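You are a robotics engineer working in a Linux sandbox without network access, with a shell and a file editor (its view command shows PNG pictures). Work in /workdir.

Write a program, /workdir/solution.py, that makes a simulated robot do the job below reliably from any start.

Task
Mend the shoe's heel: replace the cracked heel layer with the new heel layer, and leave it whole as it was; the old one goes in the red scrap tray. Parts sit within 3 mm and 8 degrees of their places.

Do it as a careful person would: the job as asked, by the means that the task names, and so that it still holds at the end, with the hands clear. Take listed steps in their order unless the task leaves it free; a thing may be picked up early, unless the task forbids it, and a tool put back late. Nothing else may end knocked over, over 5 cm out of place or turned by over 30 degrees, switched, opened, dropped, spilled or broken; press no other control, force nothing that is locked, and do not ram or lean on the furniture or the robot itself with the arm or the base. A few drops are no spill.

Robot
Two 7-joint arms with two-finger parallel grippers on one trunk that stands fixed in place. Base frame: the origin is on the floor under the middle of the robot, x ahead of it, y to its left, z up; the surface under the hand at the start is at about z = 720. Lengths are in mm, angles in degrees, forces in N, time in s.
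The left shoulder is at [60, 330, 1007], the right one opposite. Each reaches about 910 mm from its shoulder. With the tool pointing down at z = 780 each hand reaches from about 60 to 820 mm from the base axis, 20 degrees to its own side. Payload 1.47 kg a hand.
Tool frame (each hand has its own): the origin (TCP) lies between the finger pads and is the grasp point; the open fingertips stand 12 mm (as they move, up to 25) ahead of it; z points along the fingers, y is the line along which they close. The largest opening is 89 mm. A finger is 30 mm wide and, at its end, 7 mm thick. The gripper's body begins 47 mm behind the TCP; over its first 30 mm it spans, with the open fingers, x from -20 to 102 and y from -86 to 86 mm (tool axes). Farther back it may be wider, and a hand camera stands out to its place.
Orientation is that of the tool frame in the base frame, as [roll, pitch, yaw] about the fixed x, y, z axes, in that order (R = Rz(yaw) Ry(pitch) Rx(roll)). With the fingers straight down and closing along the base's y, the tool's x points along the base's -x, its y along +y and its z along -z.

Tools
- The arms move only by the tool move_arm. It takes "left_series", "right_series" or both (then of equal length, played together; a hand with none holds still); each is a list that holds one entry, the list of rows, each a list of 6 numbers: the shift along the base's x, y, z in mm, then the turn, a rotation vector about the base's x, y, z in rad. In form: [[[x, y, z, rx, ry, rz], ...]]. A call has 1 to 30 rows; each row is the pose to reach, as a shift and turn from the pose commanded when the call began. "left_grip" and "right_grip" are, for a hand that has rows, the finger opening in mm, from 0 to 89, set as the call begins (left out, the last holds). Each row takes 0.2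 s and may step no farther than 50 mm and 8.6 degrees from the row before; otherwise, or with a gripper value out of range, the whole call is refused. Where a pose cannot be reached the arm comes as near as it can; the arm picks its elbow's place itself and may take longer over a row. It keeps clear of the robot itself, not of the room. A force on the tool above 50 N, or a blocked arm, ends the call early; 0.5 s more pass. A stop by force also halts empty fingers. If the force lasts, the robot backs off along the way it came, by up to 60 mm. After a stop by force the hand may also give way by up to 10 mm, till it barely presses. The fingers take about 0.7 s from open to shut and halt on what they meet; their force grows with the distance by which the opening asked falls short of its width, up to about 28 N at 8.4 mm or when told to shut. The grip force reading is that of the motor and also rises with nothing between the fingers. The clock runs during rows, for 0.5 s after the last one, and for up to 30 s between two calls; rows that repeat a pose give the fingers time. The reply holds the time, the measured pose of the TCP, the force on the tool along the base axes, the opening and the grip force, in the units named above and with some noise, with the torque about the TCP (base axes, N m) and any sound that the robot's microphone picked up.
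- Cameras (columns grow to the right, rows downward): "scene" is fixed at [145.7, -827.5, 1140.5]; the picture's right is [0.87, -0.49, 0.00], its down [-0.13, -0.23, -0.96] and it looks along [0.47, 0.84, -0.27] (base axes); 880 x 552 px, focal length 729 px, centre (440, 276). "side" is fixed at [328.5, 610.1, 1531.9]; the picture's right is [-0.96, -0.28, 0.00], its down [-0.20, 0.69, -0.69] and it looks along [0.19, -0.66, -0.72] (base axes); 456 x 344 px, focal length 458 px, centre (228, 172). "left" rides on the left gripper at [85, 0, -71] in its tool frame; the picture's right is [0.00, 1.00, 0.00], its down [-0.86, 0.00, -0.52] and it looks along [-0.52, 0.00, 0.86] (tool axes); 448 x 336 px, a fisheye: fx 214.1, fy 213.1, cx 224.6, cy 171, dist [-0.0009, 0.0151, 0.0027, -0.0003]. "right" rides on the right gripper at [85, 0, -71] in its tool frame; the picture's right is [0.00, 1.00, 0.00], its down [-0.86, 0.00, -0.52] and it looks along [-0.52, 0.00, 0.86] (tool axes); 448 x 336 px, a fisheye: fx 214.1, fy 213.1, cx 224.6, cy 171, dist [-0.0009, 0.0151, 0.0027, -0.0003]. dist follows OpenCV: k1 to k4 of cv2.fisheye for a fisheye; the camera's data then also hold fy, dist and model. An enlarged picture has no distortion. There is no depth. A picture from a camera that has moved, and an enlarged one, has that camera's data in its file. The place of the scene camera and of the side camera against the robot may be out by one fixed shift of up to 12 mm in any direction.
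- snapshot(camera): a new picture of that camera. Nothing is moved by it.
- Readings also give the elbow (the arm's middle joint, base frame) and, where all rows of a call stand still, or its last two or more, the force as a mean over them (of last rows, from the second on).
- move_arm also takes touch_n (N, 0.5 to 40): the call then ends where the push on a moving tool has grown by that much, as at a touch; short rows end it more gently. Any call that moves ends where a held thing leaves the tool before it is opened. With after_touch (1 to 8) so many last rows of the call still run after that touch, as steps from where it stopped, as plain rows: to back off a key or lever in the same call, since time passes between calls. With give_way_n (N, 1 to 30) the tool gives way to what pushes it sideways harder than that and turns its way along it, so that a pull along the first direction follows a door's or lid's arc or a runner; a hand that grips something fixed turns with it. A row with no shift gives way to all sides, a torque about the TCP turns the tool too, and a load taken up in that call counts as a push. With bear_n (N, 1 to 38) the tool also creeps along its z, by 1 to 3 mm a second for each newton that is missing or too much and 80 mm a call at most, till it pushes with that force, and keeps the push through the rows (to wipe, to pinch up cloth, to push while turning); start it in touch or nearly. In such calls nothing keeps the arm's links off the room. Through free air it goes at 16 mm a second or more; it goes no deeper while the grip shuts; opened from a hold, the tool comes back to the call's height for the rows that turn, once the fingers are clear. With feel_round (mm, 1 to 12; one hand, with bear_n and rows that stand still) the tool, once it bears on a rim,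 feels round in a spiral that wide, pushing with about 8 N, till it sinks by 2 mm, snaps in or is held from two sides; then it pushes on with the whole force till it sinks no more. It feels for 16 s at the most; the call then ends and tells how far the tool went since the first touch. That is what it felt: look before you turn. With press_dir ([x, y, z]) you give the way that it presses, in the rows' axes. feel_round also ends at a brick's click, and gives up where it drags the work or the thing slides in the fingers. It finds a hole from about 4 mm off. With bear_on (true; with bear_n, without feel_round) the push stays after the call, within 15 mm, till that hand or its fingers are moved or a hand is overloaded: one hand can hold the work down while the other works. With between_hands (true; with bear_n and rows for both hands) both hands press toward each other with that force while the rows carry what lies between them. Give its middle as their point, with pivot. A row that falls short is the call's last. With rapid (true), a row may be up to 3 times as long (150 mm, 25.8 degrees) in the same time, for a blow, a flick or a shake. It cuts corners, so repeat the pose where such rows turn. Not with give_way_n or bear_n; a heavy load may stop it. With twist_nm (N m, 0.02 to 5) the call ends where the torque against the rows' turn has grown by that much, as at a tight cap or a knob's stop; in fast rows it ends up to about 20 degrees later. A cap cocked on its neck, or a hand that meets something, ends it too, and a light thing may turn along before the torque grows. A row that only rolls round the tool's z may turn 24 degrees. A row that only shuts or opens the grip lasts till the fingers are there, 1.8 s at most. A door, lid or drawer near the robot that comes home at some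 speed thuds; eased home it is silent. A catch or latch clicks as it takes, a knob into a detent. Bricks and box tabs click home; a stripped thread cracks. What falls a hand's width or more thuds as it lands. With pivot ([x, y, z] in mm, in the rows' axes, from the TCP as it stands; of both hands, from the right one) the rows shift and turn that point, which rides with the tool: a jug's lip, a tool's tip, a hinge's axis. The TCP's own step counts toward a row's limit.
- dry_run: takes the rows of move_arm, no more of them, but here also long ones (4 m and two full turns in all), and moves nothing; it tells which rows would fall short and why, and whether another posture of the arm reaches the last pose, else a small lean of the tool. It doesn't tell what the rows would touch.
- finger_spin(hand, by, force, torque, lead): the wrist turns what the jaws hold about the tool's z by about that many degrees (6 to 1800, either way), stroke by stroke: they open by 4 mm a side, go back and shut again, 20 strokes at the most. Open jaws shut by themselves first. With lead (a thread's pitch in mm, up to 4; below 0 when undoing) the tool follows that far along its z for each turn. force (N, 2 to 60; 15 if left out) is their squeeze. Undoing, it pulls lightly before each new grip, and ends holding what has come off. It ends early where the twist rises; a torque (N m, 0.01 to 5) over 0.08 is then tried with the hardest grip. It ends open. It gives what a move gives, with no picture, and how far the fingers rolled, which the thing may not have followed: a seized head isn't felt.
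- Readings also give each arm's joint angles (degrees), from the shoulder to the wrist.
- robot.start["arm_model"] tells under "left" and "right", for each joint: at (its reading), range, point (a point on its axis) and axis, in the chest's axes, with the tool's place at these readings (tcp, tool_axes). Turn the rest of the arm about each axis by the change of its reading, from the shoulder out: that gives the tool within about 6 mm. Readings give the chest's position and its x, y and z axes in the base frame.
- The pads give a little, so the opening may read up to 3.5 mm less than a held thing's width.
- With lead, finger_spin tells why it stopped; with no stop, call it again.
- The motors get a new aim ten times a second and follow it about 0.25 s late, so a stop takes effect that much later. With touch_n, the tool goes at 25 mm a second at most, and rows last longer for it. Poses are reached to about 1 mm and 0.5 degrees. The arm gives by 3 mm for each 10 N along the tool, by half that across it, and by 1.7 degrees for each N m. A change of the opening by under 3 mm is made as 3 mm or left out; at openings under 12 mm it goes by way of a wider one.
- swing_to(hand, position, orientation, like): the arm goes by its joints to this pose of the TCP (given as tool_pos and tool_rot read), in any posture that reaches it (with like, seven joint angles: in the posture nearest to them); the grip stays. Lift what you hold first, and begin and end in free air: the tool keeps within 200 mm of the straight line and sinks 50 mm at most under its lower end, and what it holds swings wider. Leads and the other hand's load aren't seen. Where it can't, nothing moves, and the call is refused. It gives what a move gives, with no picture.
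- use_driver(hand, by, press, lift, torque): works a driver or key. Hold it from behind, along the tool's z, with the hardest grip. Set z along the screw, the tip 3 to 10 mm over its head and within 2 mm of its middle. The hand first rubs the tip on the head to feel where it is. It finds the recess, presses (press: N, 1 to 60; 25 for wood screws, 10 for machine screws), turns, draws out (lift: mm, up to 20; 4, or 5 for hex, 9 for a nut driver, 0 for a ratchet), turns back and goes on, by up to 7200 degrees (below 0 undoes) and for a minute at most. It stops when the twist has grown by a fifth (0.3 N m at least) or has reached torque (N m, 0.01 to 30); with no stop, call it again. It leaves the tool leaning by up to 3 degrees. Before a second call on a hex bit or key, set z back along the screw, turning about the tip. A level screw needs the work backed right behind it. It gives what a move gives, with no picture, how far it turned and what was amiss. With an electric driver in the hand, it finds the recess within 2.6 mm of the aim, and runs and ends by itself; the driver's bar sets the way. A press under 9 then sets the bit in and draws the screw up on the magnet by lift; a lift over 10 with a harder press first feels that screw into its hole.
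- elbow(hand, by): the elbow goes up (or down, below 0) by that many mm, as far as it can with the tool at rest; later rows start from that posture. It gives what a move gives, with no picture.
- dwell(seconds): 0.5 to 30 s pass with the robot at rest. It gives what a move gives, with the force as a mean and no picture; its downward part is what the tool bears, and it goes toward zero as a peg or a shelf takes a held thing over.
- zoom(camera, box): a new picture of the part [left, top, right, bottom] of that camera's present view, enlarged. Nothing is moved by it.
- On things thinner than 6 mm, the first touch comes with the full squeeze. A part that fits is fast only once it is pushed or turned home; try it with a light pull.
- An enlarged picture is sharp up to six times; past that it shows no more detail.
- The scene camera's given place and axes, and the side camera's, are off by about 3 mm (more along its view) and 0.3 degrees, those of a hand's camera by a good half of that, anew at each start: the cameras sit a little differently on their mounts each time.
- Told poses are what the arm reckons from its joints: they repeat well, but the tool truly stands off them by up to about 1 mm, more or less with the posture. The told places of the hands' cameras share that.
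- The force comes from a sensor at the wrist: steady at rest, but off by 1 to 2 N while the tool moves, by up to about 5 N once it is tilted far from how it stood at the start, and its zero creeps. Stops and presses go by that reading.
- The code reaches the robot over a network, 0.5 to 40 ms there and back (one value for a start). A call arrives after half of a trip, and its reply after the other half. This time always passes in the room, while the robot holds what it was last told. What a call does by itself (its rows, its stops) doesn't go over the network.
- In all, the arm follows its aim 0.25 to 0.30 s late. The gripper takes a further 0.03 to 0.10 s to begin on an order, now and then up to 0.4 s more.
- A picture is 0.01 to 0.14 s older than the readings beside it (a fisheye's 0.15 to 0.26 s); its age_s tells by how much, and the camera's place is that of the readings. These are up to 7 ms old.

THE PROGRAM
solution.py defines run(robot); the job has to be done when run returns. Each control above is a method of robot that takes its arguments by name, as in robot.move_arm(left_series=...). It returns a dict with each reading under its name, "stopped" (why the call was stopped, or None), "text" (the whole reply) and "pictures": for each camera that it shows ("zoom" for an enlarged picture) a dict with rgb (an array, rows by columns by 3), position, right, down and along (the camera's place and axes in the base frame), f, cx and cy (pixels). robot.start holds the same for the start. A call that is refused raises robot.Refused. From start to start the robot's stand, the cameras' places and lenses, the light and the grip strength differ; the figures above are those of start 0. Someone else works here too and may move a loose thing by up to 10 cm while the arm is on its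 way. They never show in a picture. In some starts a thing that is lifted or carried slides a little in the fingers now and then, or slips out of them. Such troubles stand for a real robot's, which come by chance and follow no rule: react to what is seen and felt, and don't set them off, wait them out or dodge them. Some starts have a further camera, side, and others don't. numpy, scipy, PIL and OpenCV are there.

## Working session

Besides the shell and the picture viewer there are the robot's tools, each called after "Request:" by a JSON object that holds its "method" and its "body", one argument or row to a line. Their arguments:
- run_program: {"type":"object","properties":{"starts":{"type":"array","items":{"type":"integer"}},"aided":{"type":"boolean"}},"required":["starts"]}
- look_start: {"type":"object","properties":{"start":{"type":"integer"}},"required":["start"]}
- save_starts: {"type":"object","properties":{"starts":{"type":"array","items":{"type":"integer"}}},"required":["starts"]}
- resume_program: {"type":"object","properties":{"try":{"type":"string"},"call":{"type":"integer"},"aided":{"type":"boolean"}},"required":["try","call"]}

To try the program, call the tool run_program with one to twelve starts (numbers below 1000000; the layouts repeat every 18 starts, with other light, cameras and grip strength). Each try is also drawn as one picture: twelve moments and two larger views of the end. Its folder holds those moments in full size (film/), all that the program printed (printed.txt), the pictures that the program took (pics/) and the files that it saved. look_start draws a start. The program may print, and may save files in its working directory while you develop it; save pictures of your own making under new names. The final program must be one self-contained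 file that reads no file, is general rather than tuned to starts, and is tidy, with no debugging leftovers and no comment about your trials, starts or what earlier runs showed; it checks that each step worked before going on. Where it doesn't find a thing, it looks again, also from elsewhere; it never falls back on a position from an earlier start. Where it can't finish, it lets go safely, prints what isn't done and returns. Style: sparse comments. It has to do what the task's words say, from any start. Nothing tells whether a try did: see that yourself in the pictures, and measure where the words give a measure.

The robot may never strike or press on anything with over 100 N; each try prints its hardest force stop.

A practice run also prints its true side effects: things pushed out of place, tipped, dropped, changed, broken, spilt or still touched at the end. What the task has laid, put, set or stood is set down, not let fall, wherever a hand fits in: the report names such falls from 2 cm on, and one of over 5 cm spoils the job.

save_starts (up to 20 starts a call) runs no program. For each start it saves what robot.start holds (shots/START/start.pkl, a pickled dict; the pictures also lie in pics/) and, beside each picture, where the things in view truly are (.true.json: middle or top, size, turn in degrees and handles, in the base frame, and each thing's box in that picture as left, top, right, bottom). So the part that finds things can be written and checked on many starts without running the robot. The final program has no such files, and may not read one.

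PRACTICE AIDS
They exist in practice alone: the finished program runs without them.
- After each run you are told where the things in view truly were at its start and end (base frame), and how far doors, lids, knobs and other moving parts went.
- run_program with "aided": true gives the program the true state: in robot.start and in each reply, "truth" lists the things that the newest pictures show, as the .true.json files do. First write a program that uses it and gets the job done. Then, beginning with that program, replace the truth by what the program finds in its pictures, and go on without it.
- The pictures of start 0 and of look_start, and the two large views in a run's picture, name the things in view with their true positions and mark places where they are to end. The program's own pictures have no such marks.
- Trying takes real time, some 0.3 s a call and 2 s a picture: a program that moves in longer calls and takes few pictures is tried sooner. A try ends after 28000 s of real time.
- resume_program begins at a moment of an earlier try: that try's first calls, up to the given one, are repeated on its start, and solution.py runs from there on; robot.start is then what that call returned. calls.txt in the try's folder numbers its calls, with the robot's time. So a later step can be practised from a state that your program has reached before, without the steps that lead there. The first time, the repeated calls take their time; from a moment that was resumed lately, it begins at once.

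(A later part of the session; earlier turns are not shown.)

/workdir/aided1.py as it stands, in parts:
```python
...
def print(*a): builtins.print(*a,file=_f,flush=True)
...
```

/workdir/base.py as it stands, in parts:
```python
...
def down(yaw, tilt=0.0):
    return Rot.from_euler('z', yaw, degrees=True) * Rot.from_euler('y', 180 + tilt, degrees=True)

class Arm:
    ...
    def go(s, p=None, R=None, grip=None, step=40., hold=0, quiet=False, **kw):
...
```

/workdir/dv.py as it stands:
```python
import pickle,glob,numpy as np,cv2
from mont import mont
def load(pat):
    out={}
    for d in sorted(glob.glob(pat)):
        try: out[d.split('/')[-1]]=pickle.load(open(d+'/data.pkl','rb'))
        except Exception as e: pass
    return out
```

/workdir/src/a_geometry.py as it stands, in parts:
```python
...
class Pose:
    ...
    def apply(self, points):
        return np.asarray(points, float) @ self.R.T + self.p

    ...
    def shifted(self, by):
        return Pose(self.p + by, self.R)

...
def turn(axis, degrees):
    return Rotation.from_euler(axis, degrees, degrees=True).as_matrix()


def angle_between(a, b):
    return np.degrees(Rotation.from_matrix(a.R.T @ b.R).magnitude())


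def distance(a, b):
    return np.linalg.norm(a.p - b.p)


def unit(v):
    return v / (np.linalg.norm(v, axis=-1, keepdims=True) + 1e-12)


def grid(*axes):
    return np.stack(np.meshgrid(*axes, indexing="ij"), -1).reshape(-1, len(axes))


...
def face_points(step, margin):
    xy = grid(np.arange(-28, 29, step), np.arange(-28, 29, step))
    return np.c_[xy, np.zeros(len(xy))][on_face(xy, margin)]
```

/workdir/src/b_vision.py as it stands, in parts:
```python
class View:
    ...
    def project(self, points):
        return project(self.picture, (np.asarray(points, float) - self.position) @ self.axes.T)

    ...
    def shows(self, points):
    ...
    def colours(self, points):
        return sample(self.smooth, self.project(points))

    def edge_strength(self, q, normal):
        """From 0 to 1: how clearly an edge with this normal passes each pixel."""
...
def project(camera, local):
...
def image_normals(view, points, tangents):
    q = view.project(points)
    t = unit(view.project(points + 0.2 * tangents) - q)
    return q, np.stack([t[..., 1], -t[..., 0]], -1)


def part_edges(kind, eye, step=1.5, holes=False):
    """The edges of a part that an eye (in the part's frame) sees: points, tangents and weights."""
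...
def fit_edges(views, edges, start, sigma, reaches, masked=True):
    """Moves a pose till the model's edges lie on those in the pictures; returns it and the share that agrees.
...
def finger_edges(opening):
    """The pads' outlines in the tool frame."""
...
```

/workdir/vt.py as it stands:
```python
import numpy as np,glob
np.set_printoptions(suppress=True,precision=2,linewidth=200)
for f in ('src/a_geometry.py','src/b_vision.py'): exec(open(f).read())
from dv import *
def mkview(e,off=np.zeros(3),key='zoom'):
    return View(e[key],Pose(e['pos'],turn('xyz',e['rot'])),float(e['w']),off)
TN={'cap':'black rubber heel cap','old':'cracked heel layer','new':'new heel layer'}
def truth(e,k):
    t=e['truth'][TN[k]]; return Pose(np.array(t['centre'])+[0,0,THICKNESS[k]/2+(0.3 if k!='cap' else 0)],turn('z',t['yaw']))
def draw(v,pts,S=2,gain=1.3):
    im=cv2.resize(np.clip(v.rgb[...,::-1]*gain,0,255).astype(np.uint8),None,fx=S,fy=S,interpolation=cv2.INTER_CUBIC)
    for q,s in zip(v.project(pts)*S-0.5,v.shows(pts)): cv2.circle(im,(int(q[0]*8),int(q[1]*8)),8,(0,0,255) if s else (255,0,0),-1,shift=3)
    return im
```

```bash
cd /workdir; cat >> src/b_vision.py <<'E'


def steps(extent, step):
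    n = int(np.ceil(extent / step))
    return np.linspace(-extent, extent, 2 * n + 1) if n else np.zeros(1)


def likely_poses(view, edges, start, shifts, turns, count, masked=True):
    """The best few of a grid of poses, by how well their edges are seen."""
    found = []
    for rotation in turns:
        pose = Pose(start.p, start.R @ rotation)
        local, tangent, weight = edges(pose.local(view.position))
        points = pose.apply(local)
        weight = weight * (view.shows(points) if masked else 1)
        _, normal = image_normals(view, points, tangent @ pose.R.T)
        score = view.edge_strength(view.project(points + shifts[:, None]), normal) @ weight / (weight.sum() + 1e-9)
        found += [(score[i], pose.shifted(shifts[i])) for i in np.argsort(-score)[:12]]
    best = []
    for _, pose in sorted(found, key=lambda f: -f[0]):
        if all(distance(pose, b) > 2.5 or angle_between(pose, b) > 6 for b in best):
            best.append(pose)
            if len(best) == count:
                break
    return best


def search_shifts(view, point, aside, deep, step=1.2):
    """Shifts across the line of sight and along it."""
    ray = unit(point - view.position)
    right = unit(np.cross(view.axes[1], ray))
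    return grid(steps(aside, step), steps(aside, step), steps(deep, 4.0)) @ np.array([right, np.cross(ray, right), ray])


def camera_offset(view):
    """How far the camera truly sits from its told place, from where it sees the pads; None if they are unclear."""
    def edges(_):
        return finger_edges(view.opening)

    shifts = grid(*[steps(6, 1.0)] * 3) @ view.tool.R.T
    fits = [fit_edges([view], edges, pose, [5, 5, 5, 0.01, 0.01, 0.01], (1.5, 1, 0.7, 0.7), masked=False)
            for pose in likely_poses(view, edges, view.tool, shifts, [np.eye(3)], 5, masked=False)]
    pose, agreement = max(fits, key=lambda f: f[1])
    return -view.tool.local(pose.p) if agreement > 0.7 else None


def fit_part(views, kind, guess, aside=6.0, deep=4.0, yaw=5.0, pitch=0.0, roll=0.0, holes=False):
    """Looks for a part within these bounds (mm, degrees) of a guess; returns its pose and how well that agrees."""
    view = views[0]
    turns = [turn("zyx", a) for a in grid(steps(yaw, 4.0), steps(pitch, 5.0), steps(roll, 6.0))]
    seeds = likely_poses(view, lambda eye: part_edges(kind, eye, 3.0, holes), guess,
                         search_shifts(view, guess.p, aside, deep), turns, 8)
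    sigma = [6, 6, 6, max(roll, 0.05), max(pitch, 0.05), 6]
    fits = [fit_edges(views, lambda eye: part_edges(kind, eye, 1.5, holes), seed, sigma, (2, 1.5, 1, 0.7, 0.7))
            for seed in seeds]
    return max(fits, key=lambda f: f[1])


def face_colour(view, pose):
    points = pose.apply(face_points(4, 4))
    seen = view.shows(points)
    return np.median(view.colours(points[seen] if seen.sum() > 10 else points), 0)


def is_green(rgb):
    r, g, b = np.moveaxis(rgb, -1, 0)
    return (g > 1.2 * r + 4) & (g > 1.03 * b) & (g > 25)
E
cat > t2.py <<'E'
from vt import *
import time
D={**load('runs/009*'),**load('runs/010*')}
rng=np.random.default_rng(0)
res={};col={}
for k,d in D.items():
    E={x['tag']:x for x in d}
    off={}
    for s,t in (('left','open_cap_board'),('left','open_cap'),('right','open_old')):
        if t in E:
            o=camera_offset(mkview(E[t])); print(k,t,o)
            off.setdefault(s,o)
    for e in d:
        t=e['tag']
        if k=='010_start7' and 'held' in t: continue
        if k in('010_start3','010_start8') and t in('held_new_high','on_new','hover_new_on','on_cap','final'): continue
        kind='new' if 'new' in t else 'old' if 'old' in t else 'heel' if 'bare' in t else 'cap'
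        v=mkview(e,off[e['side']])
        if kind=='heel':
            s=e['truth']['brown shoe on its stand']; T=Pose(s['centre'],turn('z',s['yaw']))*Pose([-87.5,0,53])
        else: T=truth(e,kind)
        g=T*Pose(rng.uniform(-3,3,3),turn('z',rng.uniform(-3,3)))
        t0=time.time()
        held='held' in t or t.startswith('on_')
        q,a=fit_part([v],kind,g,pitch=5 if held else 0,holes=kind!='cap' and kind!='heel' and t not in('hover_old','open_old','on_new','hover_new_on'))
        dd=T.local(q.p); rv=Rotation.from_matrix(T.R.T@q.R).as_rotvec(degrees=True)
        res.setdefault(t,[]).append(np.r_[dd,rv,a,time.time()-t0])
        G=np.median(v.smooth[is_green(v.smooth)],0); col.setdefault(t,[]).append(np.r_[face_colour(v,q)/G,G])
for t,r in res.items():
    r=np.array(r); print('%-16s'%t,r.mean(0),r.std(0)[:6],'min a %.2f'%r[:,6].min(),'max',np.abs(r[:,:3]).max().round(1))
for t,r in col.items():
    r=np.array(r); print('%-16s'%t,r.min(0),r.max(0))
E
python3 t2.py
```

```text
009_start1 open_cap_board [ 2.92 -2.54  0.74]
009_start1 open_cap [ 2.83 -2.15  1.02]
009_start1 open_old [-2.95  1.44  0.37]
010_start2 open_cap_board [-0.77  0.3   1.1 ]
010_start2 open_cap [-0.42  0.22  1.29]
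010_start2 open_old [0.17 2.12 5.82]
010_start3 open_cap_board [-0.06  1.74 -2.22]
010_start3 open_cap [-0.01  1.27 -2.23]
010_start3 open_old [ 0.4  -2.9  -0.93]
010_start4 open_cap_board [0.26 2.2  2.69]
010_start4 open_cap [0.12 2.36 2.46]
010_start4 open_old [ 1.9   0.25 -1.14]
010_start5 open_cap_board [1.64 1.63 0.62]
010_start5 open_cap [0.91 1.6  0.6 ]
010_start5 open_old [0.4  1.05 0.45]
010_start6 open_cap_board [ 0.05 -2.88 -1.66]
010_start6 open_cap [ 0.35 -2.82 -1.66]
010_start6 open_old [ 2.38 -1.48 -2.86]
010_start7 open_cap [1.51 0.27 1.68]
010_start8 open_cap_board [ 0.58 -0.1   1.95]
010_start8 open_cap [ 0.6  -0.04  2.07]
010_start8 open_old [ 1.12 -1.01  2.61]
010_start9 open_cap_board [0.52 1.58 3.32]
010_start9 open_cap [1.06 1.66 3.36]
010_start9 open_old [-0.85  1.06  4.94]
hover_cap        [-0.01  0.24 -0.77 -0.    0.    0.13  0.91  0.05] [0.42 0.64 0.91 0.   0.   0.39] min a 0.88 max 3.0
open_cap         [ 0.13  0.52 -0.8   0.   -0.   -0.04  0.93  0.05] [0.7  0.48 0.75 0.   0.   0.19] min a 0.91 max 1.8
shut_cap         [ 0.    0.09 -1.06 -0.    0.   -0.03  0.89  0.05] [0.33 0.36 0.63 0.   0.   0.28] min a 0.88 max 2.5
held_cap_high    [-0.13  0.18 -1.35  0.06 -0.05 -0.03  0.9   0.08] [0.4  0.43 0.88 0.09 0.24 0.46] min a 0.87 max 3.1
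held_cap_low     [-0.33  0.19 -1.61 -0.03 -0.14 -0.08  0.88  0.07] [0.41 0.55 0.59 0.07 0.15 0.29] min a 0.85 max 2.5
board_cap        [-0.86 -0.53 -0.21 -0.    0.    0.15  0.93  0.05] [0.85 1.14 0.46 0.   0.   0.18] min a 0.91 max 2.7
hover_old        [-0.21  0.35 -1.7   0.   -0.   -0.19  0.79  0.06] [0.36 1.63 1.4  0.   0.   0.39] min a 0.77 max 3.5
open_old         [-0.47 -0.26 -1.32 -0.    0.    0.06  0.74  0.06] [0.48 0.31 0.86 0.   0.   0.2 ] min a 0.72 max 2.5
held_old         [-0.32  0.12 -1.82 -0.12 -0.08  0.09  0.86  0.08] [0.43 0.55 0.49 0.11 0.12 0.25] min a 0.84 max 2.7
held_old_tray    [-0.33 -0.02 -2.07 -0.09 -0.17  0.06  0.92  0.08] [0.27 0.36 0.52 0.11 0.14 0.19] min a 0.89 max 2.8
tray_old         [-0.7  -0.42 -0.93  0.   -0.    0.08  0.9   0.05] [0.4  0.67 1.3  0.   0.   0.17] min a 0.89 max 2.1
hover_bare       [ 0.16  0.52 -1.5   0.   -0.   -0.01  0.76  0.06] [0.66 0.88 0.84 0.   0.   0.31] min a 0.71 max 3.1
hover_new        [-0.18  0.22 -1.41  0.   -0.    0.01  0.92  0.05] [0.3  0.62 1.02 0.   0.   0.23] min a 0.92 max 3.0
open_new         [-0.18  0.22 -1.1  -0.   -0.01 -0.09  0.84  0.05] [0.56 0.8  0.89 0.   0.   0.16] min a 0.80 max 2.8
held_new_low     [-0.34  0.29 -1.59  0.07 -0.27  0.08  0.87  0.08] [0.55 0.84 0.36 0.19 0.27 0.4 ] min a 0.84 max 2.3
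held_new_high    [-0.03  0.02 -1.63  0.04 -0.22 -0.06  0.86  0.08] [0.56 0.23 0.27 0.17 0.29 0.61] min a 0.82 max 1.9
on_new           [-0.14  0.11 -1.9   0.1  -0.26  0.11  0.87  0.07] [0.61 0.09 0.36 0.1  0.16 0.73] min a 0.83 max 2.4
hover_new_on     [ 0.13 -0.83 -1.88 -0.    0.    0.01  0.93  0.05] [0.76 0.68 0.62 0.   0.   0.13] min a 0.89 max 2.4
hover_cap_board  [-0.55  0.46 -1.54  0.    0.   -0.06  0.93  0.05] [0.68 1.08 1.06 0.   0.   0.15] min a 0.93 max 3.9
open_cap_board   [-0.32  0.22 -1.71  0.    0.    0.06  0.88  0.05] [0.42 0.71 0.91 0.   0.   0.16] min a 0.85 max 4.0
held_cap_low2    [ 1.88  0.03 -4.79 -0.01 -3.86  0.13  0.82  0.07] [0.49 0.6  0.66 0.11 0.32 0.39] min a 0.81 max 6.3
held_cap_high2   [ 0.06  0.01 -1.84  0.01 -1.03  0.09  0.89  0.07] [0.77 0.4  0.7  0.08 1.12 0.29] min a 0.84 max 3.2
on_cap           [-0.    0.05 -1.95  0.05 -0.48  0.16  0.87  0.08] [0.45 0.29 0.56 0.12 0.62 0.28] min a 0.79 max 3.0
final            [-0.04  0.03 -0.91 -0.    0.    0.07  0.8   0.06] [0.53 0.38 1.13 0.   0.   0.25] min a 0.78 max 2.8
hover_cap        [  0.73   0.49   0.61  69.97 107.9   88.06] [  0.82   0.54   0.67  86.95 138.19 112.31]
open_cap         [ 0.5   0.33  0.41 62.71 97.24 79.68] [  0.59   0.39   0.48  85.88 126.73 102.63]
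shut_cap         [ 0.46  0.3   0.38 55.54 86.43 70.66] [  0.56   0.37   0.46  75.36 119.56  97.03]
held_cap_high    [ 0.48  0.32  0.4  59.29 92.52 74.35] [  0.57   0.37   0.46  77.39 119.22 102.28]
held_cap_low     [ 0.59  0.38  0.48 47.25 73.59 59.66] [  0.64   0.42   0.54  74.8  105.06  82.76]
board_cap        [ 0.82  0.54  0.67 58.2  90.09 74.05] [  0.84   0.55   0.69  71.   110.86  88.98]
hover_old        [ 1.53  0.96  1.12 51.57 79.36 66.7 ] [  1.77   1.12   1.3   72.59 111.71  89.23]
open_old         [ 1.04  0.66  0.76 48.88 78.6  65.01] [  1.36   0.83   0.98  70.38 116.78 102.11]
held_old         [ 1.03  0.65  0.76 52.25 82.37 68.41] [  1.33   0.82   0.96  70.2  116.25 101.71]
held_old_tray    [ 1.11  0.7   0.82 47.97 78.64 65.3 ] [  1.33   0.84   0.98  70.2  114.29  99.82]
tray_old         [ 1.96  1.22  1.41 34.21 55.19 45.52] [ 2.3   1.38  1.62 51.82 80.96 69.4 ]
hover_bare       [ 1.96  0.89  0.72 52.41 80.47 65.1 ] [  2.06   0.93   0.78  70.59 112.07  91.37]
hover_new        [ 2.65  1.4   1.17 60.39 93.89 76.07] [  2.89   1.54   1.29  74.5  109.75  89.59]
open_new         [ 2.08  1.08  0.9  54.53 86.51 70.53] [  2.43   1.29   1.06  72.61 101.66  83.13]
held_new_low     [ 1.97  1.03  0.86 56.94 86.37 71.22] [  2.27   1.2    0.99  77.74 107.69  84.97]
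held_new_high    [ 2.13  1.09  0.91 58.52 90.84 74.37] [  2.32   1.18   0.97  82.53 133.05 107.76]
on_new           [ 2.09  1.06  0.88 59.48 97.81 80.12] [  2.28   1.16   0.97  73.56 118.62  95.92]
hover_new_on     [ 2.94  1.59  1.32 56.97 87.13 72.59] [  3.13   1.69   1.38  73.41 116.05  95.19]
hover_cap_board  [ 0.75  0.49  0.61 56.76 90.15 72.4 ] [  0.84   0.55   0.69  79.16 124.32 100.49]
open_cap_board   [ 0.61  0.4   0.5  50.85 79.92 64.33] [  0.68   0.46   0.57  79.92 112.57  88.83]
held_cap_low2    [ 0.59  0.39  0.49 56.92 88.46 72.05] [  0.65   0.43   0.54  65.95 101.63  86.04]
held_cap_high2   [ 0.52  0.34  0.43 56.42 89.07 71.36] [  0.62   0.4    0.5   83.8  122.35  98.93]
on_cap           [ 0.53  0.34  0.43 56.74 88.05 72.14] [  0.57   0.37   0.47  76.13 123.44  99.82]
final            [ 0.8   0.53  0.66 60.85 95.55 79.27] [  0.86   0.59   0.72  71.07 113.11  92.58]
```

```bash
cd /workdir; cat base.py > solution.py; cat >> solution.py <<'E'
def run(robot):
    L = Arm(robot,'left'); R = Arm(robot,'right')
    print(robot.dry_run(left_series=[[[100,-500,-350,0,0,0],[200,-700,-350,0,0,0]]]))
    print(robot.dry_run(left_series=[[[100,0,-200,0,0,2.0],[100,0,-200,0,0,4.5]]])['text'])
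    print(robot.dry_run(left_series=[[[100,0,-200,0,0,-1.0]]])['text'])
    L.go([400,300,1000],quiet=True)
    R.go([420,-100,930],quiet=True)
    R.go([400,-100,800],down(0,-25),quiet=True,hold=2)
    robot.snapshot(camera='right')
    R.go([410,30,790],down(0,-25),quiet=True,hold=2)
    robot.snapshot(camera='right')
    robot.zoom(camera='right',box=[110,20,350,260])
    R.go([410,-60,900],down(0),quiet=True,hold=2,grip=68)
    robot.zoom(camera='scene',box=[160,60,560,420])
    R.go([410,-60,900],down(-90),quiet=True,hold=2,grip=68)
    robot.zoom(camera='scene',box=[160,60,560,420])
    r=L.go([400,300,1000],down(-60)); print([l for l in r['text'].split('\n') if not l.startswith(('right','chest'))])
    r=L.go([400,300,1020]); print([l for l in r['text'].split('\n') if not l.startswith(('right','chest'))])
E
```

```text
(no output)
```

Request:
{"method": "run_program", "body": {
  "starts": [0],
  "aided": true
}}

```text
start 0: the program ran to its end; ended at 15 s after 16 calls; force stops 0; side effects: none; picture: runs/011_start0/film.png
truly, at the start (base frame, mm): new heel layer middle [490.0, 201.0, 741.0], turned -82.0 degrees; black rubber heel cap middle [510.0, 68.0, 864.0], turned -90.0 degrees; cracked heel layer middle [510.0, 68.0, 854.0], turned -90.0 degrees; heel scrap top [460.0, -240.0, 734.0], turned -90.0 degrees; brown shoe on its stand middle [510.0, -20.0, 797.0], turned -90.0 degrees; red scrap tray middle [460.0, -240.0, 744.0], turned -90.0 degrees; green work board middle [460.0, 0.0, 728.0], turned -90.0 degrees
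truly, at the end (base frame, mm): new heel layer middle [490.0, 201.0, 741.0], turned -82.0 degrees; black rubber heel cap middle [510.0, 68.0, 864.0], turned -90.0 degrees; cracked heel layer middle [510.0, 68.0, 854.0], turned -90.0 degrees; heel scrap top [460.0, -240.0, 734.0], turned -90.0 degrees; brown shoe on its stand middle [510.0, -20.0, 797.0], turned -90.0 degrees; green work board middle [460.0, 0.0, 728.0], turned -90.0 degrees; red scrap tray middle [460.0, -240.0, 744.0], turned -90.0 degrees; cream brush cup middle [660.0, -370.0, 768.0], turned -90.0 degrees
{'stopped': None, 'text': 'left hand would fall short: row 1, 2 (row 1: the arm would meet the other arm; short by 398.0 mm and 0.0 degrees; no clear posture reaches the last pose from here)', 'left hand would fall short': 'row 1, 2 (row 1: the arm would meet the other arm; short by 398.0 mm and 0.0 degrees; no clear posture reaches the last pose from here)', 'truth': [{'name': 'new heel layer', 'centre': [490.0, 201.0, 741.0], 'size': [56.0, 58.0, 9.0], 'yaw': -82.0, 'tilt': 0, 'foot_top_z': [737.0, 746.0]}, {'name': 'black rubber heel cap', 'centre': [510.0, 68.0, 864.0], 'size': [56.0, 58.0, 10.0], 'yaw': -90.0, 'tilt': 0, 'foot_top_z': [859.0, 869.0]}, {'name': 'cracked heel layer', 'centre': [510.0, 68.0, 854.0], 'size': [56.0, 58.0, 9.0], 'yaw': -90.0, 'tilt': 0, 'foot_top_z': [850.0, 859.0]}, {'name': 'heel scrap', 'top': [460.0, -240.0, 734.0], 'size': [104.0, 124.0], 'yaw': -90.0}, {'name': 'brown shoe on its stand', 'centre': [510.0, -20.0, 797.0], 'size': [267.0, 132.0, 134.0], 'yaw': -90.0, 'tilt': 0, 'foot_top_z': [730.0, 864.0]}, {'name': 'red scrap tray', 'centre': [460.0, -240.0, 744.0], 'size': [110.0, 130.0, 28.0], 'yaw': -90.0, 'tilt': 0, 'foot_top_z': [730.0, 758.0]}, {'name':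 'green work board', 'centre': [460.0, 0.0, 728.0], 'size': [620.0, 280.0, 17.0], 'yaw': -90.0, 'tilt': 0, 'foot_top_z': [720.0, 737.0]}], 'pictures': {}}
every row is in reach
every row is in reach
go [ 400.  300. 1000.] -> [400.5 300.  999. ] [180.   -0.1 119.9] F [0.  0.  0.1] T [0.   0.01 0.01] w 88.8 0.0 None []
['time: 14.2', 'left_tool_pos: [400.5, 300.0, 999.0]', 'left_tool_rot: [180.0, -0.1, 119.9]', 'left_ft_force: [0.0, 0.0, 0.1]', 'left_wrist_torque: [0.0, 0.01, 0.01]', 'left_grip_width: 88.8', 'left_grip_force: 0.0', 'left_joint angles: [107.5, -88.1, -50.3, 129.2, -60.9, 118.4, -175.3]', 'left_elbow: [185.9, 596.0, 1050.0]', "left joints allow a turn about the tool's z of: [10.0, -360.0]"]
go [ 400.  300. 1020.] -> [ 399.9  299.7 1019.8] [180.    0.  119.9] F [ 0.3 -0.3 -0.2] T [0.05 0.05 0.  ] w 88.8 0.0 None []
['time: 15.0', 'left_tool_pos: [399.9, 299.7, 1019.8]', 'left_tool_rot: [180.0, 0.0, 119.9]', 'left_ft_force: [0.3, -0.3, -0.2]', 'left_wrist_torque: [0.05, 0.05, 0.0]', 'left_grip_width: 88.8', 'left_grip_force: 0.0', 'left_joint angles: [108.2, -85.4, -48.4, 126.3, -58.6, 119.1, -175.6]', 'left_elbow: [188.0, 593.1, 1065.0]', "left joints allow a turn about the tool's z of: [10.0, -360.0]"]
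```

```bash
cd /workdir; D=$(ls -d runs/* | tail -1); head -c 2200 $D/printed.txt; ls $D/pics | tr '\n' ' '
```

```text
{'stopped': None, 'text': 'left hand would fall short: row 1, 2 (row 1: the arm would meet the other arm; short by 398.0 mm and 0.0 degrees; no clear posture reaches the last pose from here)', 'left hand would fall short': 'row 1, 2 (row 1: the arm would meet the other arm; short by 398.0 mm and 0.0 degrees; no clear posture reaches the last pose from here)', 'truth': [{'name': 'new heel layer', 'centre': [490.0, 201.0, 741.0], 'size': [56.0, 58.0, 9.0], 'yaw': -82.0, 'tilt': 0, 'foot_top_z': [737.0, 746.0]}, {'name': 'black rubber heel cap', 'centre': [510.0, 68.0, 864.0], 'size': [56.0, 58.0, 10.0], 'yaw': -90.0, 'tilt': 0, 'foot_top_z': [859.0, 869.0]}, {'name': 'cracked heel layer', 'centre': [510.0, 68.0, 854.0], 'size': [56.0, 58.0, 9.0], 'yaw': -90.0, 'tilt': 0, 'foot_top_z': [850.0, 859.0]}, {'name': 'heel scrap', 'top': [460.0, -240.0, 734.0], 'size': [104.0, 124.0], 'yaw': -90.0}, {'name': 'brown shoe on its stand', 'centre': [510.0, -20.0, 797.0], 'size': [267.0, 132.0, 134.0], 'yaw': -90.0, 'tilt': 0, 'foot_top_z': [730.0, 864.0]}, {'name': 'red scrap tray', 'centre': [460.0, -240.0, 744.0], 'size': [110.0, 130.0, 28.0], 'yaw': -90.0, 'tilt': 0, 'foot_top_z': [730.0, 758.0]}, {'name': 'green work board', 'centre': [460.0, 0.0, 728.0], 'size': [620.0, 280.0, 17.0], 'yaw': -90.0, 'tilt': 0, 'foot_top_z': [720.0, 737.0]}], 'pictures': {}}
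every row is in reach
every row is in reach
go [ 400.  300. 1000.] -> [400.5 300.  999. ] [180.   -0.1 119.9] F [0.  0.  0.1] T [0.   0.01 0.01] w 88.8 0.0 None []
['time: 14.2', 'left_tool_pos: [400.5, 300.0, 999.0]', 'left_tool_rot: [180.0, -0.1, 119.9]', 'left_ft_force: [0.0, 0.0, 0.1]', 'left_wrist_torque: [0.0, 0.01, 0.01]', 'left_grip_width: 88.8', 'left_grip_force: 0.0', 'left_joint angles: [107.5, -88.1, -50.3, 129.2, -60.9, 118.4, -175.3]', 'left_elbow: [185.9, 596.0, 1050.0]', "left joints allow a turn about the tool's z of: [10.0, -360.0]"]
go [ 400.  300. 1020.] -> [ 399.9  299.7 1019.8] [180.    0.  119.9] F [ 0.3 -0.3 -0.2] T [0.05 0.05 0.  ] w 88.8 0.0 None []
['time: 15.0', 'left_tool_pos: [399.9, 299.7, 1019.8]', 'left_tool_rot: [180.0, 0.0, 119.9]', 'left_ft_force: [0.3, -0.3, -0.2]', 'left_wrist_torq000_left.json 000_left.png 000_right.json 000_right.png 000_scene.json 000_scene.png 000_side.json 000_side.png 007_right.json 007_right.png 010_right.json 010_right.png 011_zoom.json 011_zoom.png 013_zoom.json 013_zoom.png 016_zoom.json 016_zoom.png 
```

```bash
cd /workdir && ls && cat src/a_geometry.py && cat src/b_vision.py
```

```text
aided1.py
base.py
dv.py
m.png
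m0.png
m1.png
m2.png
mont.py
pics
runs
shots
solution.py
src
start0
summ.py
t1.py
t2.py
vt.py
"""Mends the shoe's heel: cap off, cracked layer into the scrap tray, new layer on, cap pressed home."""
import cv2
import numpy as np
from scipy.spatial.transform import Rotation

UP = np.array([0.0, 0.0, 1.0])
TABLE_Z = 720.0
BOARD_THICKNESS = 10.0
HEEL_HEIGHT = 120.0

# A part's frame: origin in the middle of its upper face, x toward the straight edge, z out of that face.
WIDTH, LENGTH = 58.0, 56.0
HOLES, HOLE_RADIUS = (-12.0, 14.0), 3.0
THICKNESS = {"cap": 10.0, "old": 9.0, "new": 9.0, "heel": 9.0}
CHAMFER = {"cap": 1.0, "old": 0.6, "new": 0.6, "heel": 0.6}
PEG_LENGTH = 14.5
NAMES = {"cap": "heel cap", "old": "cracked layer", "new": "new layer", "heel": "heel"}


class Trouble(Exception):
    """A step cannot be finished."""


class Pose:
    def __init__(self, p, R=None):
        self.p = np.array(p, float)
        self.R = np.eye(3) if R is None else np.array(R, float)

    def __mul__(self, other):
        return Pose(self.p + self.R @ other.p, self.R @ other.R)

    def inv(self):
        return Pose(-self.R.T @ self.p, self.R.T)

    def apply(self, points):
        return np.asarray(points, float) @ self.R.T + self.p

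    def local(self, points):
        return (np.asarray(points, float) - self.p) @ self.R

    def shifted(self, by):
        return Pose(self.p + by, self.R)

    def raised(self, by):
        return Pose(self.p + by * UP, self.R)

    def at_height(self, z):
        return Pose([self.p[0], self.p[1], z], self.R)

    def levelled(self):
        return Pose(self.p, turn("z", self.yaw))

    @property
    def yaw(self):
        return np.degrees(np.arctan2(self.R[1, 0] - self.R[0, 1], self.R[0, 0] + self.R[1, 1]))

    @property
    def tilt(self):
        return np.degrees(np.arccos(np.clip(self.R[2, 2], -1, 1)))


def turn(axis, degrees):
    return Rotation.from_euler(axis, degrees, degrees=True).as_matrix()


def angle_between(a, b):
    return np.degrees(Rotation.from_matrix(a.R.T @ b.R).magnitude())


def distance(a, b):
    return np.linalg.norm(a.p - b.p)


def unit(v):
    return v / (np.linalg.norm(v, axis=-1, keepdims=True) + 1e-12)


def grid(*axes):
    return np.stack(np.meshgrid(*axes, indexing="ij"), -1).reshape(-1, len(axes))


def tip_reach(opening):
    """How far the fingertips stand ahead of the TCP."""
    return float(np.interp(opening, [0, 30, 50, 58, 64, 70, 80, 89], [25, 25, 23.5, 22.4, 21.1, 19.6, 16.4, 12]))


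def outline(step):
    """Points round a part and their outward normals."""
    r = WIDTH / 2
    centre = r - LENGTH / 2
    a = np.radians(np.linspace(90, 270, int(np.pi * r / step)))
    normals = [np.c_[np.cos(a), np.sin(a)]]
    points = [normals[0] * r + [centre, 0]]
    along = np.arange(centre + step, LENGTH / 2 - 1.5, step)
    for side in (-1, 1):
        points.append(np.c_[along, np.full(len(along), side * r)])
        normals.append(np.tile([0.0, side], (len(along), 1)))
    across = np.linspace(2 - r, r - 2, int(WIDTH / step))
    points.append(np.c_[np.full(len(across), LENGTH / 2), across])
    normals.append(np.tile([1.0, 0.0], (len(across), 1)))
    return [np.c_[np.vstack(v), np.zeros(sum(map(len, v)))] for v in (points, normals)]


def on_face(xy, margin=0.0):
    x, y = xy[..., 0] - (WIDTH - LENGTH) / 2, xy[..., 1]
    return (xy[..., 0] < LENGTH / 2 - margin) & (np.hypot(np.minimum(x, 0), y) < WIDTH / 2 - margin)


def face_points(step, margin):
    xy = grid(np.arange(-28, 29, step), np.arange(-28, 29, step))
    return np.c_[xy, np.zeros(len(xy))][on_face(xy, margin)]


class View:
    """A picture of a hand's camera, with what the hand itself hides in it."""

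    def __init__(self, picture, tool, opening, offset, load=None):
        self.picture, self.tool, self.opening, self.load = picture, tool, opening, load
        self.position = np.array(picture["position"], float) + tool.R @ offset
        self.axes = np.array([picture[k] for k in ("right", "down", "along")], float)
        self.rgb = picture["rgb"].astype(np.float32)
        self.smooth = cv2.GaussianBlur(self.rgb, (0, 0), 0.9)
        self._tensor = None

    def project(self, points):
        return project(self.picture, (np.asarray(points, float) - self.position) @ self.axes.T)

    def scale(self, point):
        """Pixels per millimetre at a point."""
        return self.picture["f"] / np.linalg.norm(point - self.position)

    def shows(self, points):
        q = self.project(points)
        rows, cols = self.rgb.shape[:2]
        seen = (q > 3).all(-1) & (q < [cols - 4, rows - 4]).all(-1)
        tip, half = tip_reach(self.opening), self.opening / 2
        boxes = [([-45, -100, -140], [38, 100, -43])]
        for low, high in (([-16.5, half - 1, tip - 46], [16.5, half + 9, tip + 1.5]),
                          ([-17, half, tip - 50], [17, half + 16, tip - 12]),
                          ([-19, half + 1, -60], [19, half + 24, tip - 30]),
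                          ([-19, half + 1, -80], [19, 90, tip - 48])):
            boxes += [(low, high), ([low[0], -high[1], low[2]], [high[0], -low[1], high[2]])]
        eye = self.tool.local(self.position)
        ray = self.tool.local(points) - eye + 1e-9
        if self.load is not None:
            corners = self.load.apply(grid([-31, 31], [-32, 32], [-12, 2]))
            boxes.append((corners.min(0), corners.max(0)))
        for low, high in boxes:
            a, b = (np.array(low) - eye) / ray, (np.array(high) - eye) / ray
            enter, leave = np.minimum(a, b).max(-1), np.maximum(a, b).min(-1)
            seen &= ~((enter < leave) & (enter < 1) & (leave > 0))
        return seen

    def colours(self, points):
        return sample(self.smooth, self.project(points))

    def edge_strength(self, q, normal):
        """From 0 to 1: how clearly an edge with this normal passes each pixel."""
        if self._tensor is None:
            image = np.log(cv2.GaussianBlur(self.rgb, (0, 0), 1.8) + 25)
            gx, gy = np.gradient(image, axis=1), np.gradient(image, axis=0)
            self._tensor = np.dstack([(gx * gx).sum(2), (gx * gy).sum(2), (gy * gy).sum(2)])
        j = sample(self._tensor, q)
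        nx, ny = normal[..., 0], normal[..., 1]
        across = np.maximum(j[..., 0] * nx * nx + 2 * j[..., 1] * nx * ny + j[..., 2] * ny * ny, 0)
        s = np.maximum(np.sqrt(across) - 1.5 * np.sqrt(np.maximum(j[..., 0] + j[..., 2] - across, 0)), 0)
        return s / (s + 0.04)


def project(camera, local):
    x, y, z = local[..., 0], local[..., 1], local[..., 2]
    if camera.get("model") == "fisheye":
        r = np.hypot(x, y) + 1e-9
        t = np.arctan2(r, z)
        k = t * (1 + sum(c * t ** (2 * i + 2) for i, c in enumerate(camera["dist"]))) / r
    else:
        k = 1 / np.maximum(z, 1e-3)
    return np.stack([camera["cx"] + camera["f"] * k * x, camera["cy"] + camera.get("fy", camera["f"]) * k * y], -1)


def sample(image, q):
    flat = np.asarray(q, np.float32).reshape(-1, 2)
    rows = -(-len(flat) // 512)
    padded = np.zeros((max(rows, 1) * 512, 2), np.float32)
    padded[:len(flat)] = np.clip(flat, -10, 5000) - 0.5
    out = cv2.remap(image, padded.reshape(-1, 512, 2), None, cv2.INTER_LINEAR, borderMode=cv2.BORDER_REPLICATE)
    return out.reshape(len(padded), -1)[:len(flat)].reshape(*np.shape(q)[:-1], -1)


def image_normals(view, points, tangents):
    q = view.project(points)
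    t = unit(view.project(points + 0.2 * tangents) - q)
    return q, np.stack([t[..., 1], -t[..., 0]], -1)


def part_edges(kind, eye, step=1.5, holes=False):
    """The edges of a part that an eye (in the part's frame) sees: points, tangents and weights."""
    rim, normal = outline(step)
    tangent = np.cross(UP, normal)
    c, depth = CHAMFER[kind], THICKNESS[kind]
    facing = ((eye - rim) * normal).sum(1) / max(eye[2], 1.0)
    wall = facing > 0
    upper = np.where((facing < -1)[:, None], rim - c * normal, rim - c * UP)
    lower = np.where((facing > 1)[:, None], rim - c * normal - depth * UP, rim - (depth - c) * UP)
    crease = facing > 0.2
    points = [upper[~wall], lower[wall], (rim - c * UP)[crease]]
    tangents = [tangent[~wall], tangent[wall], tangent[crease]]
    weights = [np.full(len(p), w) for p, w in zip(points, (1.0, 1.0 if kind != "heel" else 0.3, 0.4))]
    if holes:
        a = np.linspace(0, 2 * np.pi, int(24 / step), endpoint=False)
        for x in HOLES:
            points.append(np.c_[x + HOLE_RADIUS * np.cos(a), HOLE_RADIUS * np.sin(a), 0 * a])
            tangents.append(np.c_[-np.sin(a), np.cos(a), 0 * a])
            weights.append(np.ones(len(a)))
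    return np.vstack(points), np.vstack(tangents), np.concatenate(weights)


def nearest_edges(view, q, normal, reach):
    """Along each normal, the offset in pixels to the most likely edge, and its clearness."""
    s = np.arange(-np.ceil(reach) - 2, np.ceil(reach) + 2.1, 0.5)
    along = np.stack([-normal[:, 1], normal[:, 0]], -1)
    line = q[:, None] + s[None, :, None] * normal[:, None]
    profile = sum(sample(view.smooth, line + d * along[:, None]) for d in (-2, 0, 2)) / 3
    slope = np.linalg.norm(profile[:, 3:] - profile[:, :-3], axis=2) / 1.5
    s = (s[3:] + s[:-3]) / 2
    contrast = slope / (profile[:, 2:-1].mean(2) + 25)
    clear = (contrast ** 2 / (contrast ** 2 + 0.035 ** 2))[:, 1:-1]
    peak = (slope[:, 1:-1] >= slope[:, :-2]) & (slope[:, 1:-1] > slope[:, 2:])
    merit = peak * clear * contrast[:, 1:-1] ** 0.3 * np.exp(-0.5 * (s[1:-1] / (0.7 * reach)) ** 2)
    i, row = merit.argmax(1) + 1, np.arange(len(q))
    a, b, c = slope[row, i - 1], slope[row, i], slope[row, i + 1]
    fine = np.clip(0.25 * (a - c) / np.minimum(a - 2 * b + c, -1e-6), -0.25, 0.25)
    return s[i] + fine, clear[row, i - 1] * peak[row, i - 1]


def fit_edges(views, edges, start, sigma, reaches, masked=True):
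    """Moves a pose till the model's edges lie on those in the pictures; returns it and the share that agrees.

    sigma: how far each of the shifts (mm) and turns (degrees) in the model's axes may be expected to go."""
    pose, agreement = start, 0.0
    scale = np.r_[np.ones(3), np.full(3, np.radians(1))]
    prior = 1 / np.asarray(sigma, float) ** 2
    for reach in reaches:
        rows, errors, weights, total = [], [], [], 1e-9
        for view in views:
            local, tangent, weight = edges(pose.local(view.position))
            seen = view.shows(pose.apply(local)) if masked else np.ones(len(local), bool)
            if seen.sum() < 0.25 * len(seen):
                return pose, 0.0
            local, tangent, weight = local[seen], tangent[seen], weight[seen]
            points, px = pose.apply(local), view.scale(pose.p)
            q, normal = image_normals(view, points, tangent @ pose.R.T)
            offset, clear = nearest_edges(view, q, normal, max(reach * px, 1.5))
            slope = np.stack([((view.project(points + 0.1 * e) - q) * normal).sum(1) for e in pose.R.T], 1) * 10 / px
            rows.append(np.c_[slope, np.cross(local, slope)] * scale)
            errors.append(offset / px)
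            weights.append(weight * clear)
            total += weight.sum()
        rows, errors, weights = np.vstack(rows), np.concatenate(errors), np.concatenate(weights)
        gone = np.r_[pose.R.T @ (pose.p - start.p), Rotation.from_matrix(start.R.T @ pose.R).as_rotvec(degrees=True)]
        change = np.zeros(6)
        for _ in range(5):
            w = weights / (1 + ((errors - rows @ change) / (0.3 * reach)) ** 2) ** 1.5 / 0.5 ** 2
            change = np.linalg.solve(rows.T * w @ rows + np.diag(prior), rows.T * w @ errors - prior * gone)
        pose = pose * Pose(change[:3], Rotation.from_rotvec(change[3:], degrees=True).as_matrix())
        agreement = (weights * np.exp(-0.5 * ((errors - rows @ change) / 0.3) ** 2)).sum() / total
    return pose, agreement


def finger_edges(opening):
    """The pads' outlines in the tool frame."""
    tip, half = tip_reach(opening), opening / 2
    points, tangents = [], []
    for a, b, n in (((-11, half, tip - FT[0]), (11, half, tip - FT[0]), 16),
                    ((-FT[1], half, tip - 36), (-FT[1], half, tip - 4), 20),
                    ((FT[2], half + 2.8, tip), (FT[2], half + 5.5, tip), 6)):
        for side in (-1, 1):
            line = np.linspace(a, b, n) * [1, side, 1]
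            points.append(line)
            tangents.append(np.tile(unit(line[-1] - line[0]), (n, 1)))
    return np.vstack(points), np.vstack(tangents), np.ones(sum(map(len, points)))
FT=[0.5,14.0,14.5]


def steps(extent, step):
    n = int(np.ceil(extent / step))
    return np.linspace(-extent, extent, 2 * n + 1) if n else np.zeros(1)


def likely_poses(view, edges, start, shifts, turns, count, masked=True):
    """The best few of a grid of poses, by how well their edges are seen."""
    found = []
    for rotation in turns:
        pose = Pose(start.p, start.R @ rotation)
        local, tangent, weight = edges(pose.local(view.position))
        points = pose.apply(local)
        weight = weight * (view.shows(points) if masked else 1)
        _, normal = image_normals(view, points, tangent @ pose.R.T)
        score = view.edge_strength(view.project(points + shifts[:, None]), normal) @ weight / (weight.sum() + 1e-9)
        found += [(score[i], pose.shifted(shifts[i])) for i in np.argsort(-score)[:12]]
    best = []
    for _, pose in sorted(found, key=lambda f: -f[0]):
        if all(distance(pose, b) > 2.5 or angle_between(pose, b) > 6 for b in best):
            best.append(pose)
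            if len(best) == count:
                break
    return best


def search_shifts(view, point, aside, deep, step=1.2):
    """Shifts across the line of sight and along it."""
    ray = unit(point - view.position)
    right = unit(np.cross(view.axes[1], ray))
    return grid(steps(aside, step), steps(aside, step), steps(deep, 4.0)) @ np.array([right, np.cross(ray, right), ray])


def camera_offset(view):
    """How far the camera truly sits from its told place, from where it sees the pads; None if they are unclear."""
    def edges(_):
        return finger_edges(view.opening)

    shifts = grid(*[steps(6, 1.0)] * 3) @ view.tool.R.T
    fits = [fit_edges([view], edges, pose, [5, 5, 5, 0.01, 0.01, 0.01], (1.5, 1, 0.7, 0.7), masked=False)
            for pose in likely_poses(view, edges, view.tool, shifts, [np.eye(3)], 5, masked=False)]
    pose, agreement = max(fits, key=lambda f: f[1])
    return -view.tool.local(pose.p) if agreement > 0.7 else None


def fit_part(views, kind, guess, aside=6.0, deep=4.0, yaw=5.0, pitch=0.0, roll=0.0, holes=False):
    """Looks for a part within these bounds (mm, degrees) of a guess; returns its pose and how well that agrees."""
    view = views[0]
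    turns = [turn("zyx", a) for a in grid(steps(yaw, 4.0), steps(pitch, 5.0), steps(roll, 6.0))]
    seeds = likely_poses(view, lambda eye: part_edges(kind, eye, 3.0, holes), guess,
                         search_shifts(view, guess.p, aside, deep), turns, 8)
    sigma = [6, 6, 6, max(roll, 0.05), max(pitch, 0.05), 6]
    fits = [fit_edges(views, lambda eye: part_edges(kind, eye, 1.5, holes), seed, sigma, (2, 1.5, 1, 0.7, 0.7))
            for seed in seeds]
    return max(fits, key=lambda f: f[1])


def face_colour(view, pose):
    points = pose.apply(face_points(4, 4))
    seen = view.shows(points)
    return np.median(view.colours(points[seen] if seen.sum() > 10 else points), 0)


def is_green(rgb):
    r, g, b = np.moveaxis(rgb, -1, 0)
    return (g > 1.2 * r + 4) & (g > 1.03 * b) & (g > 25)
```

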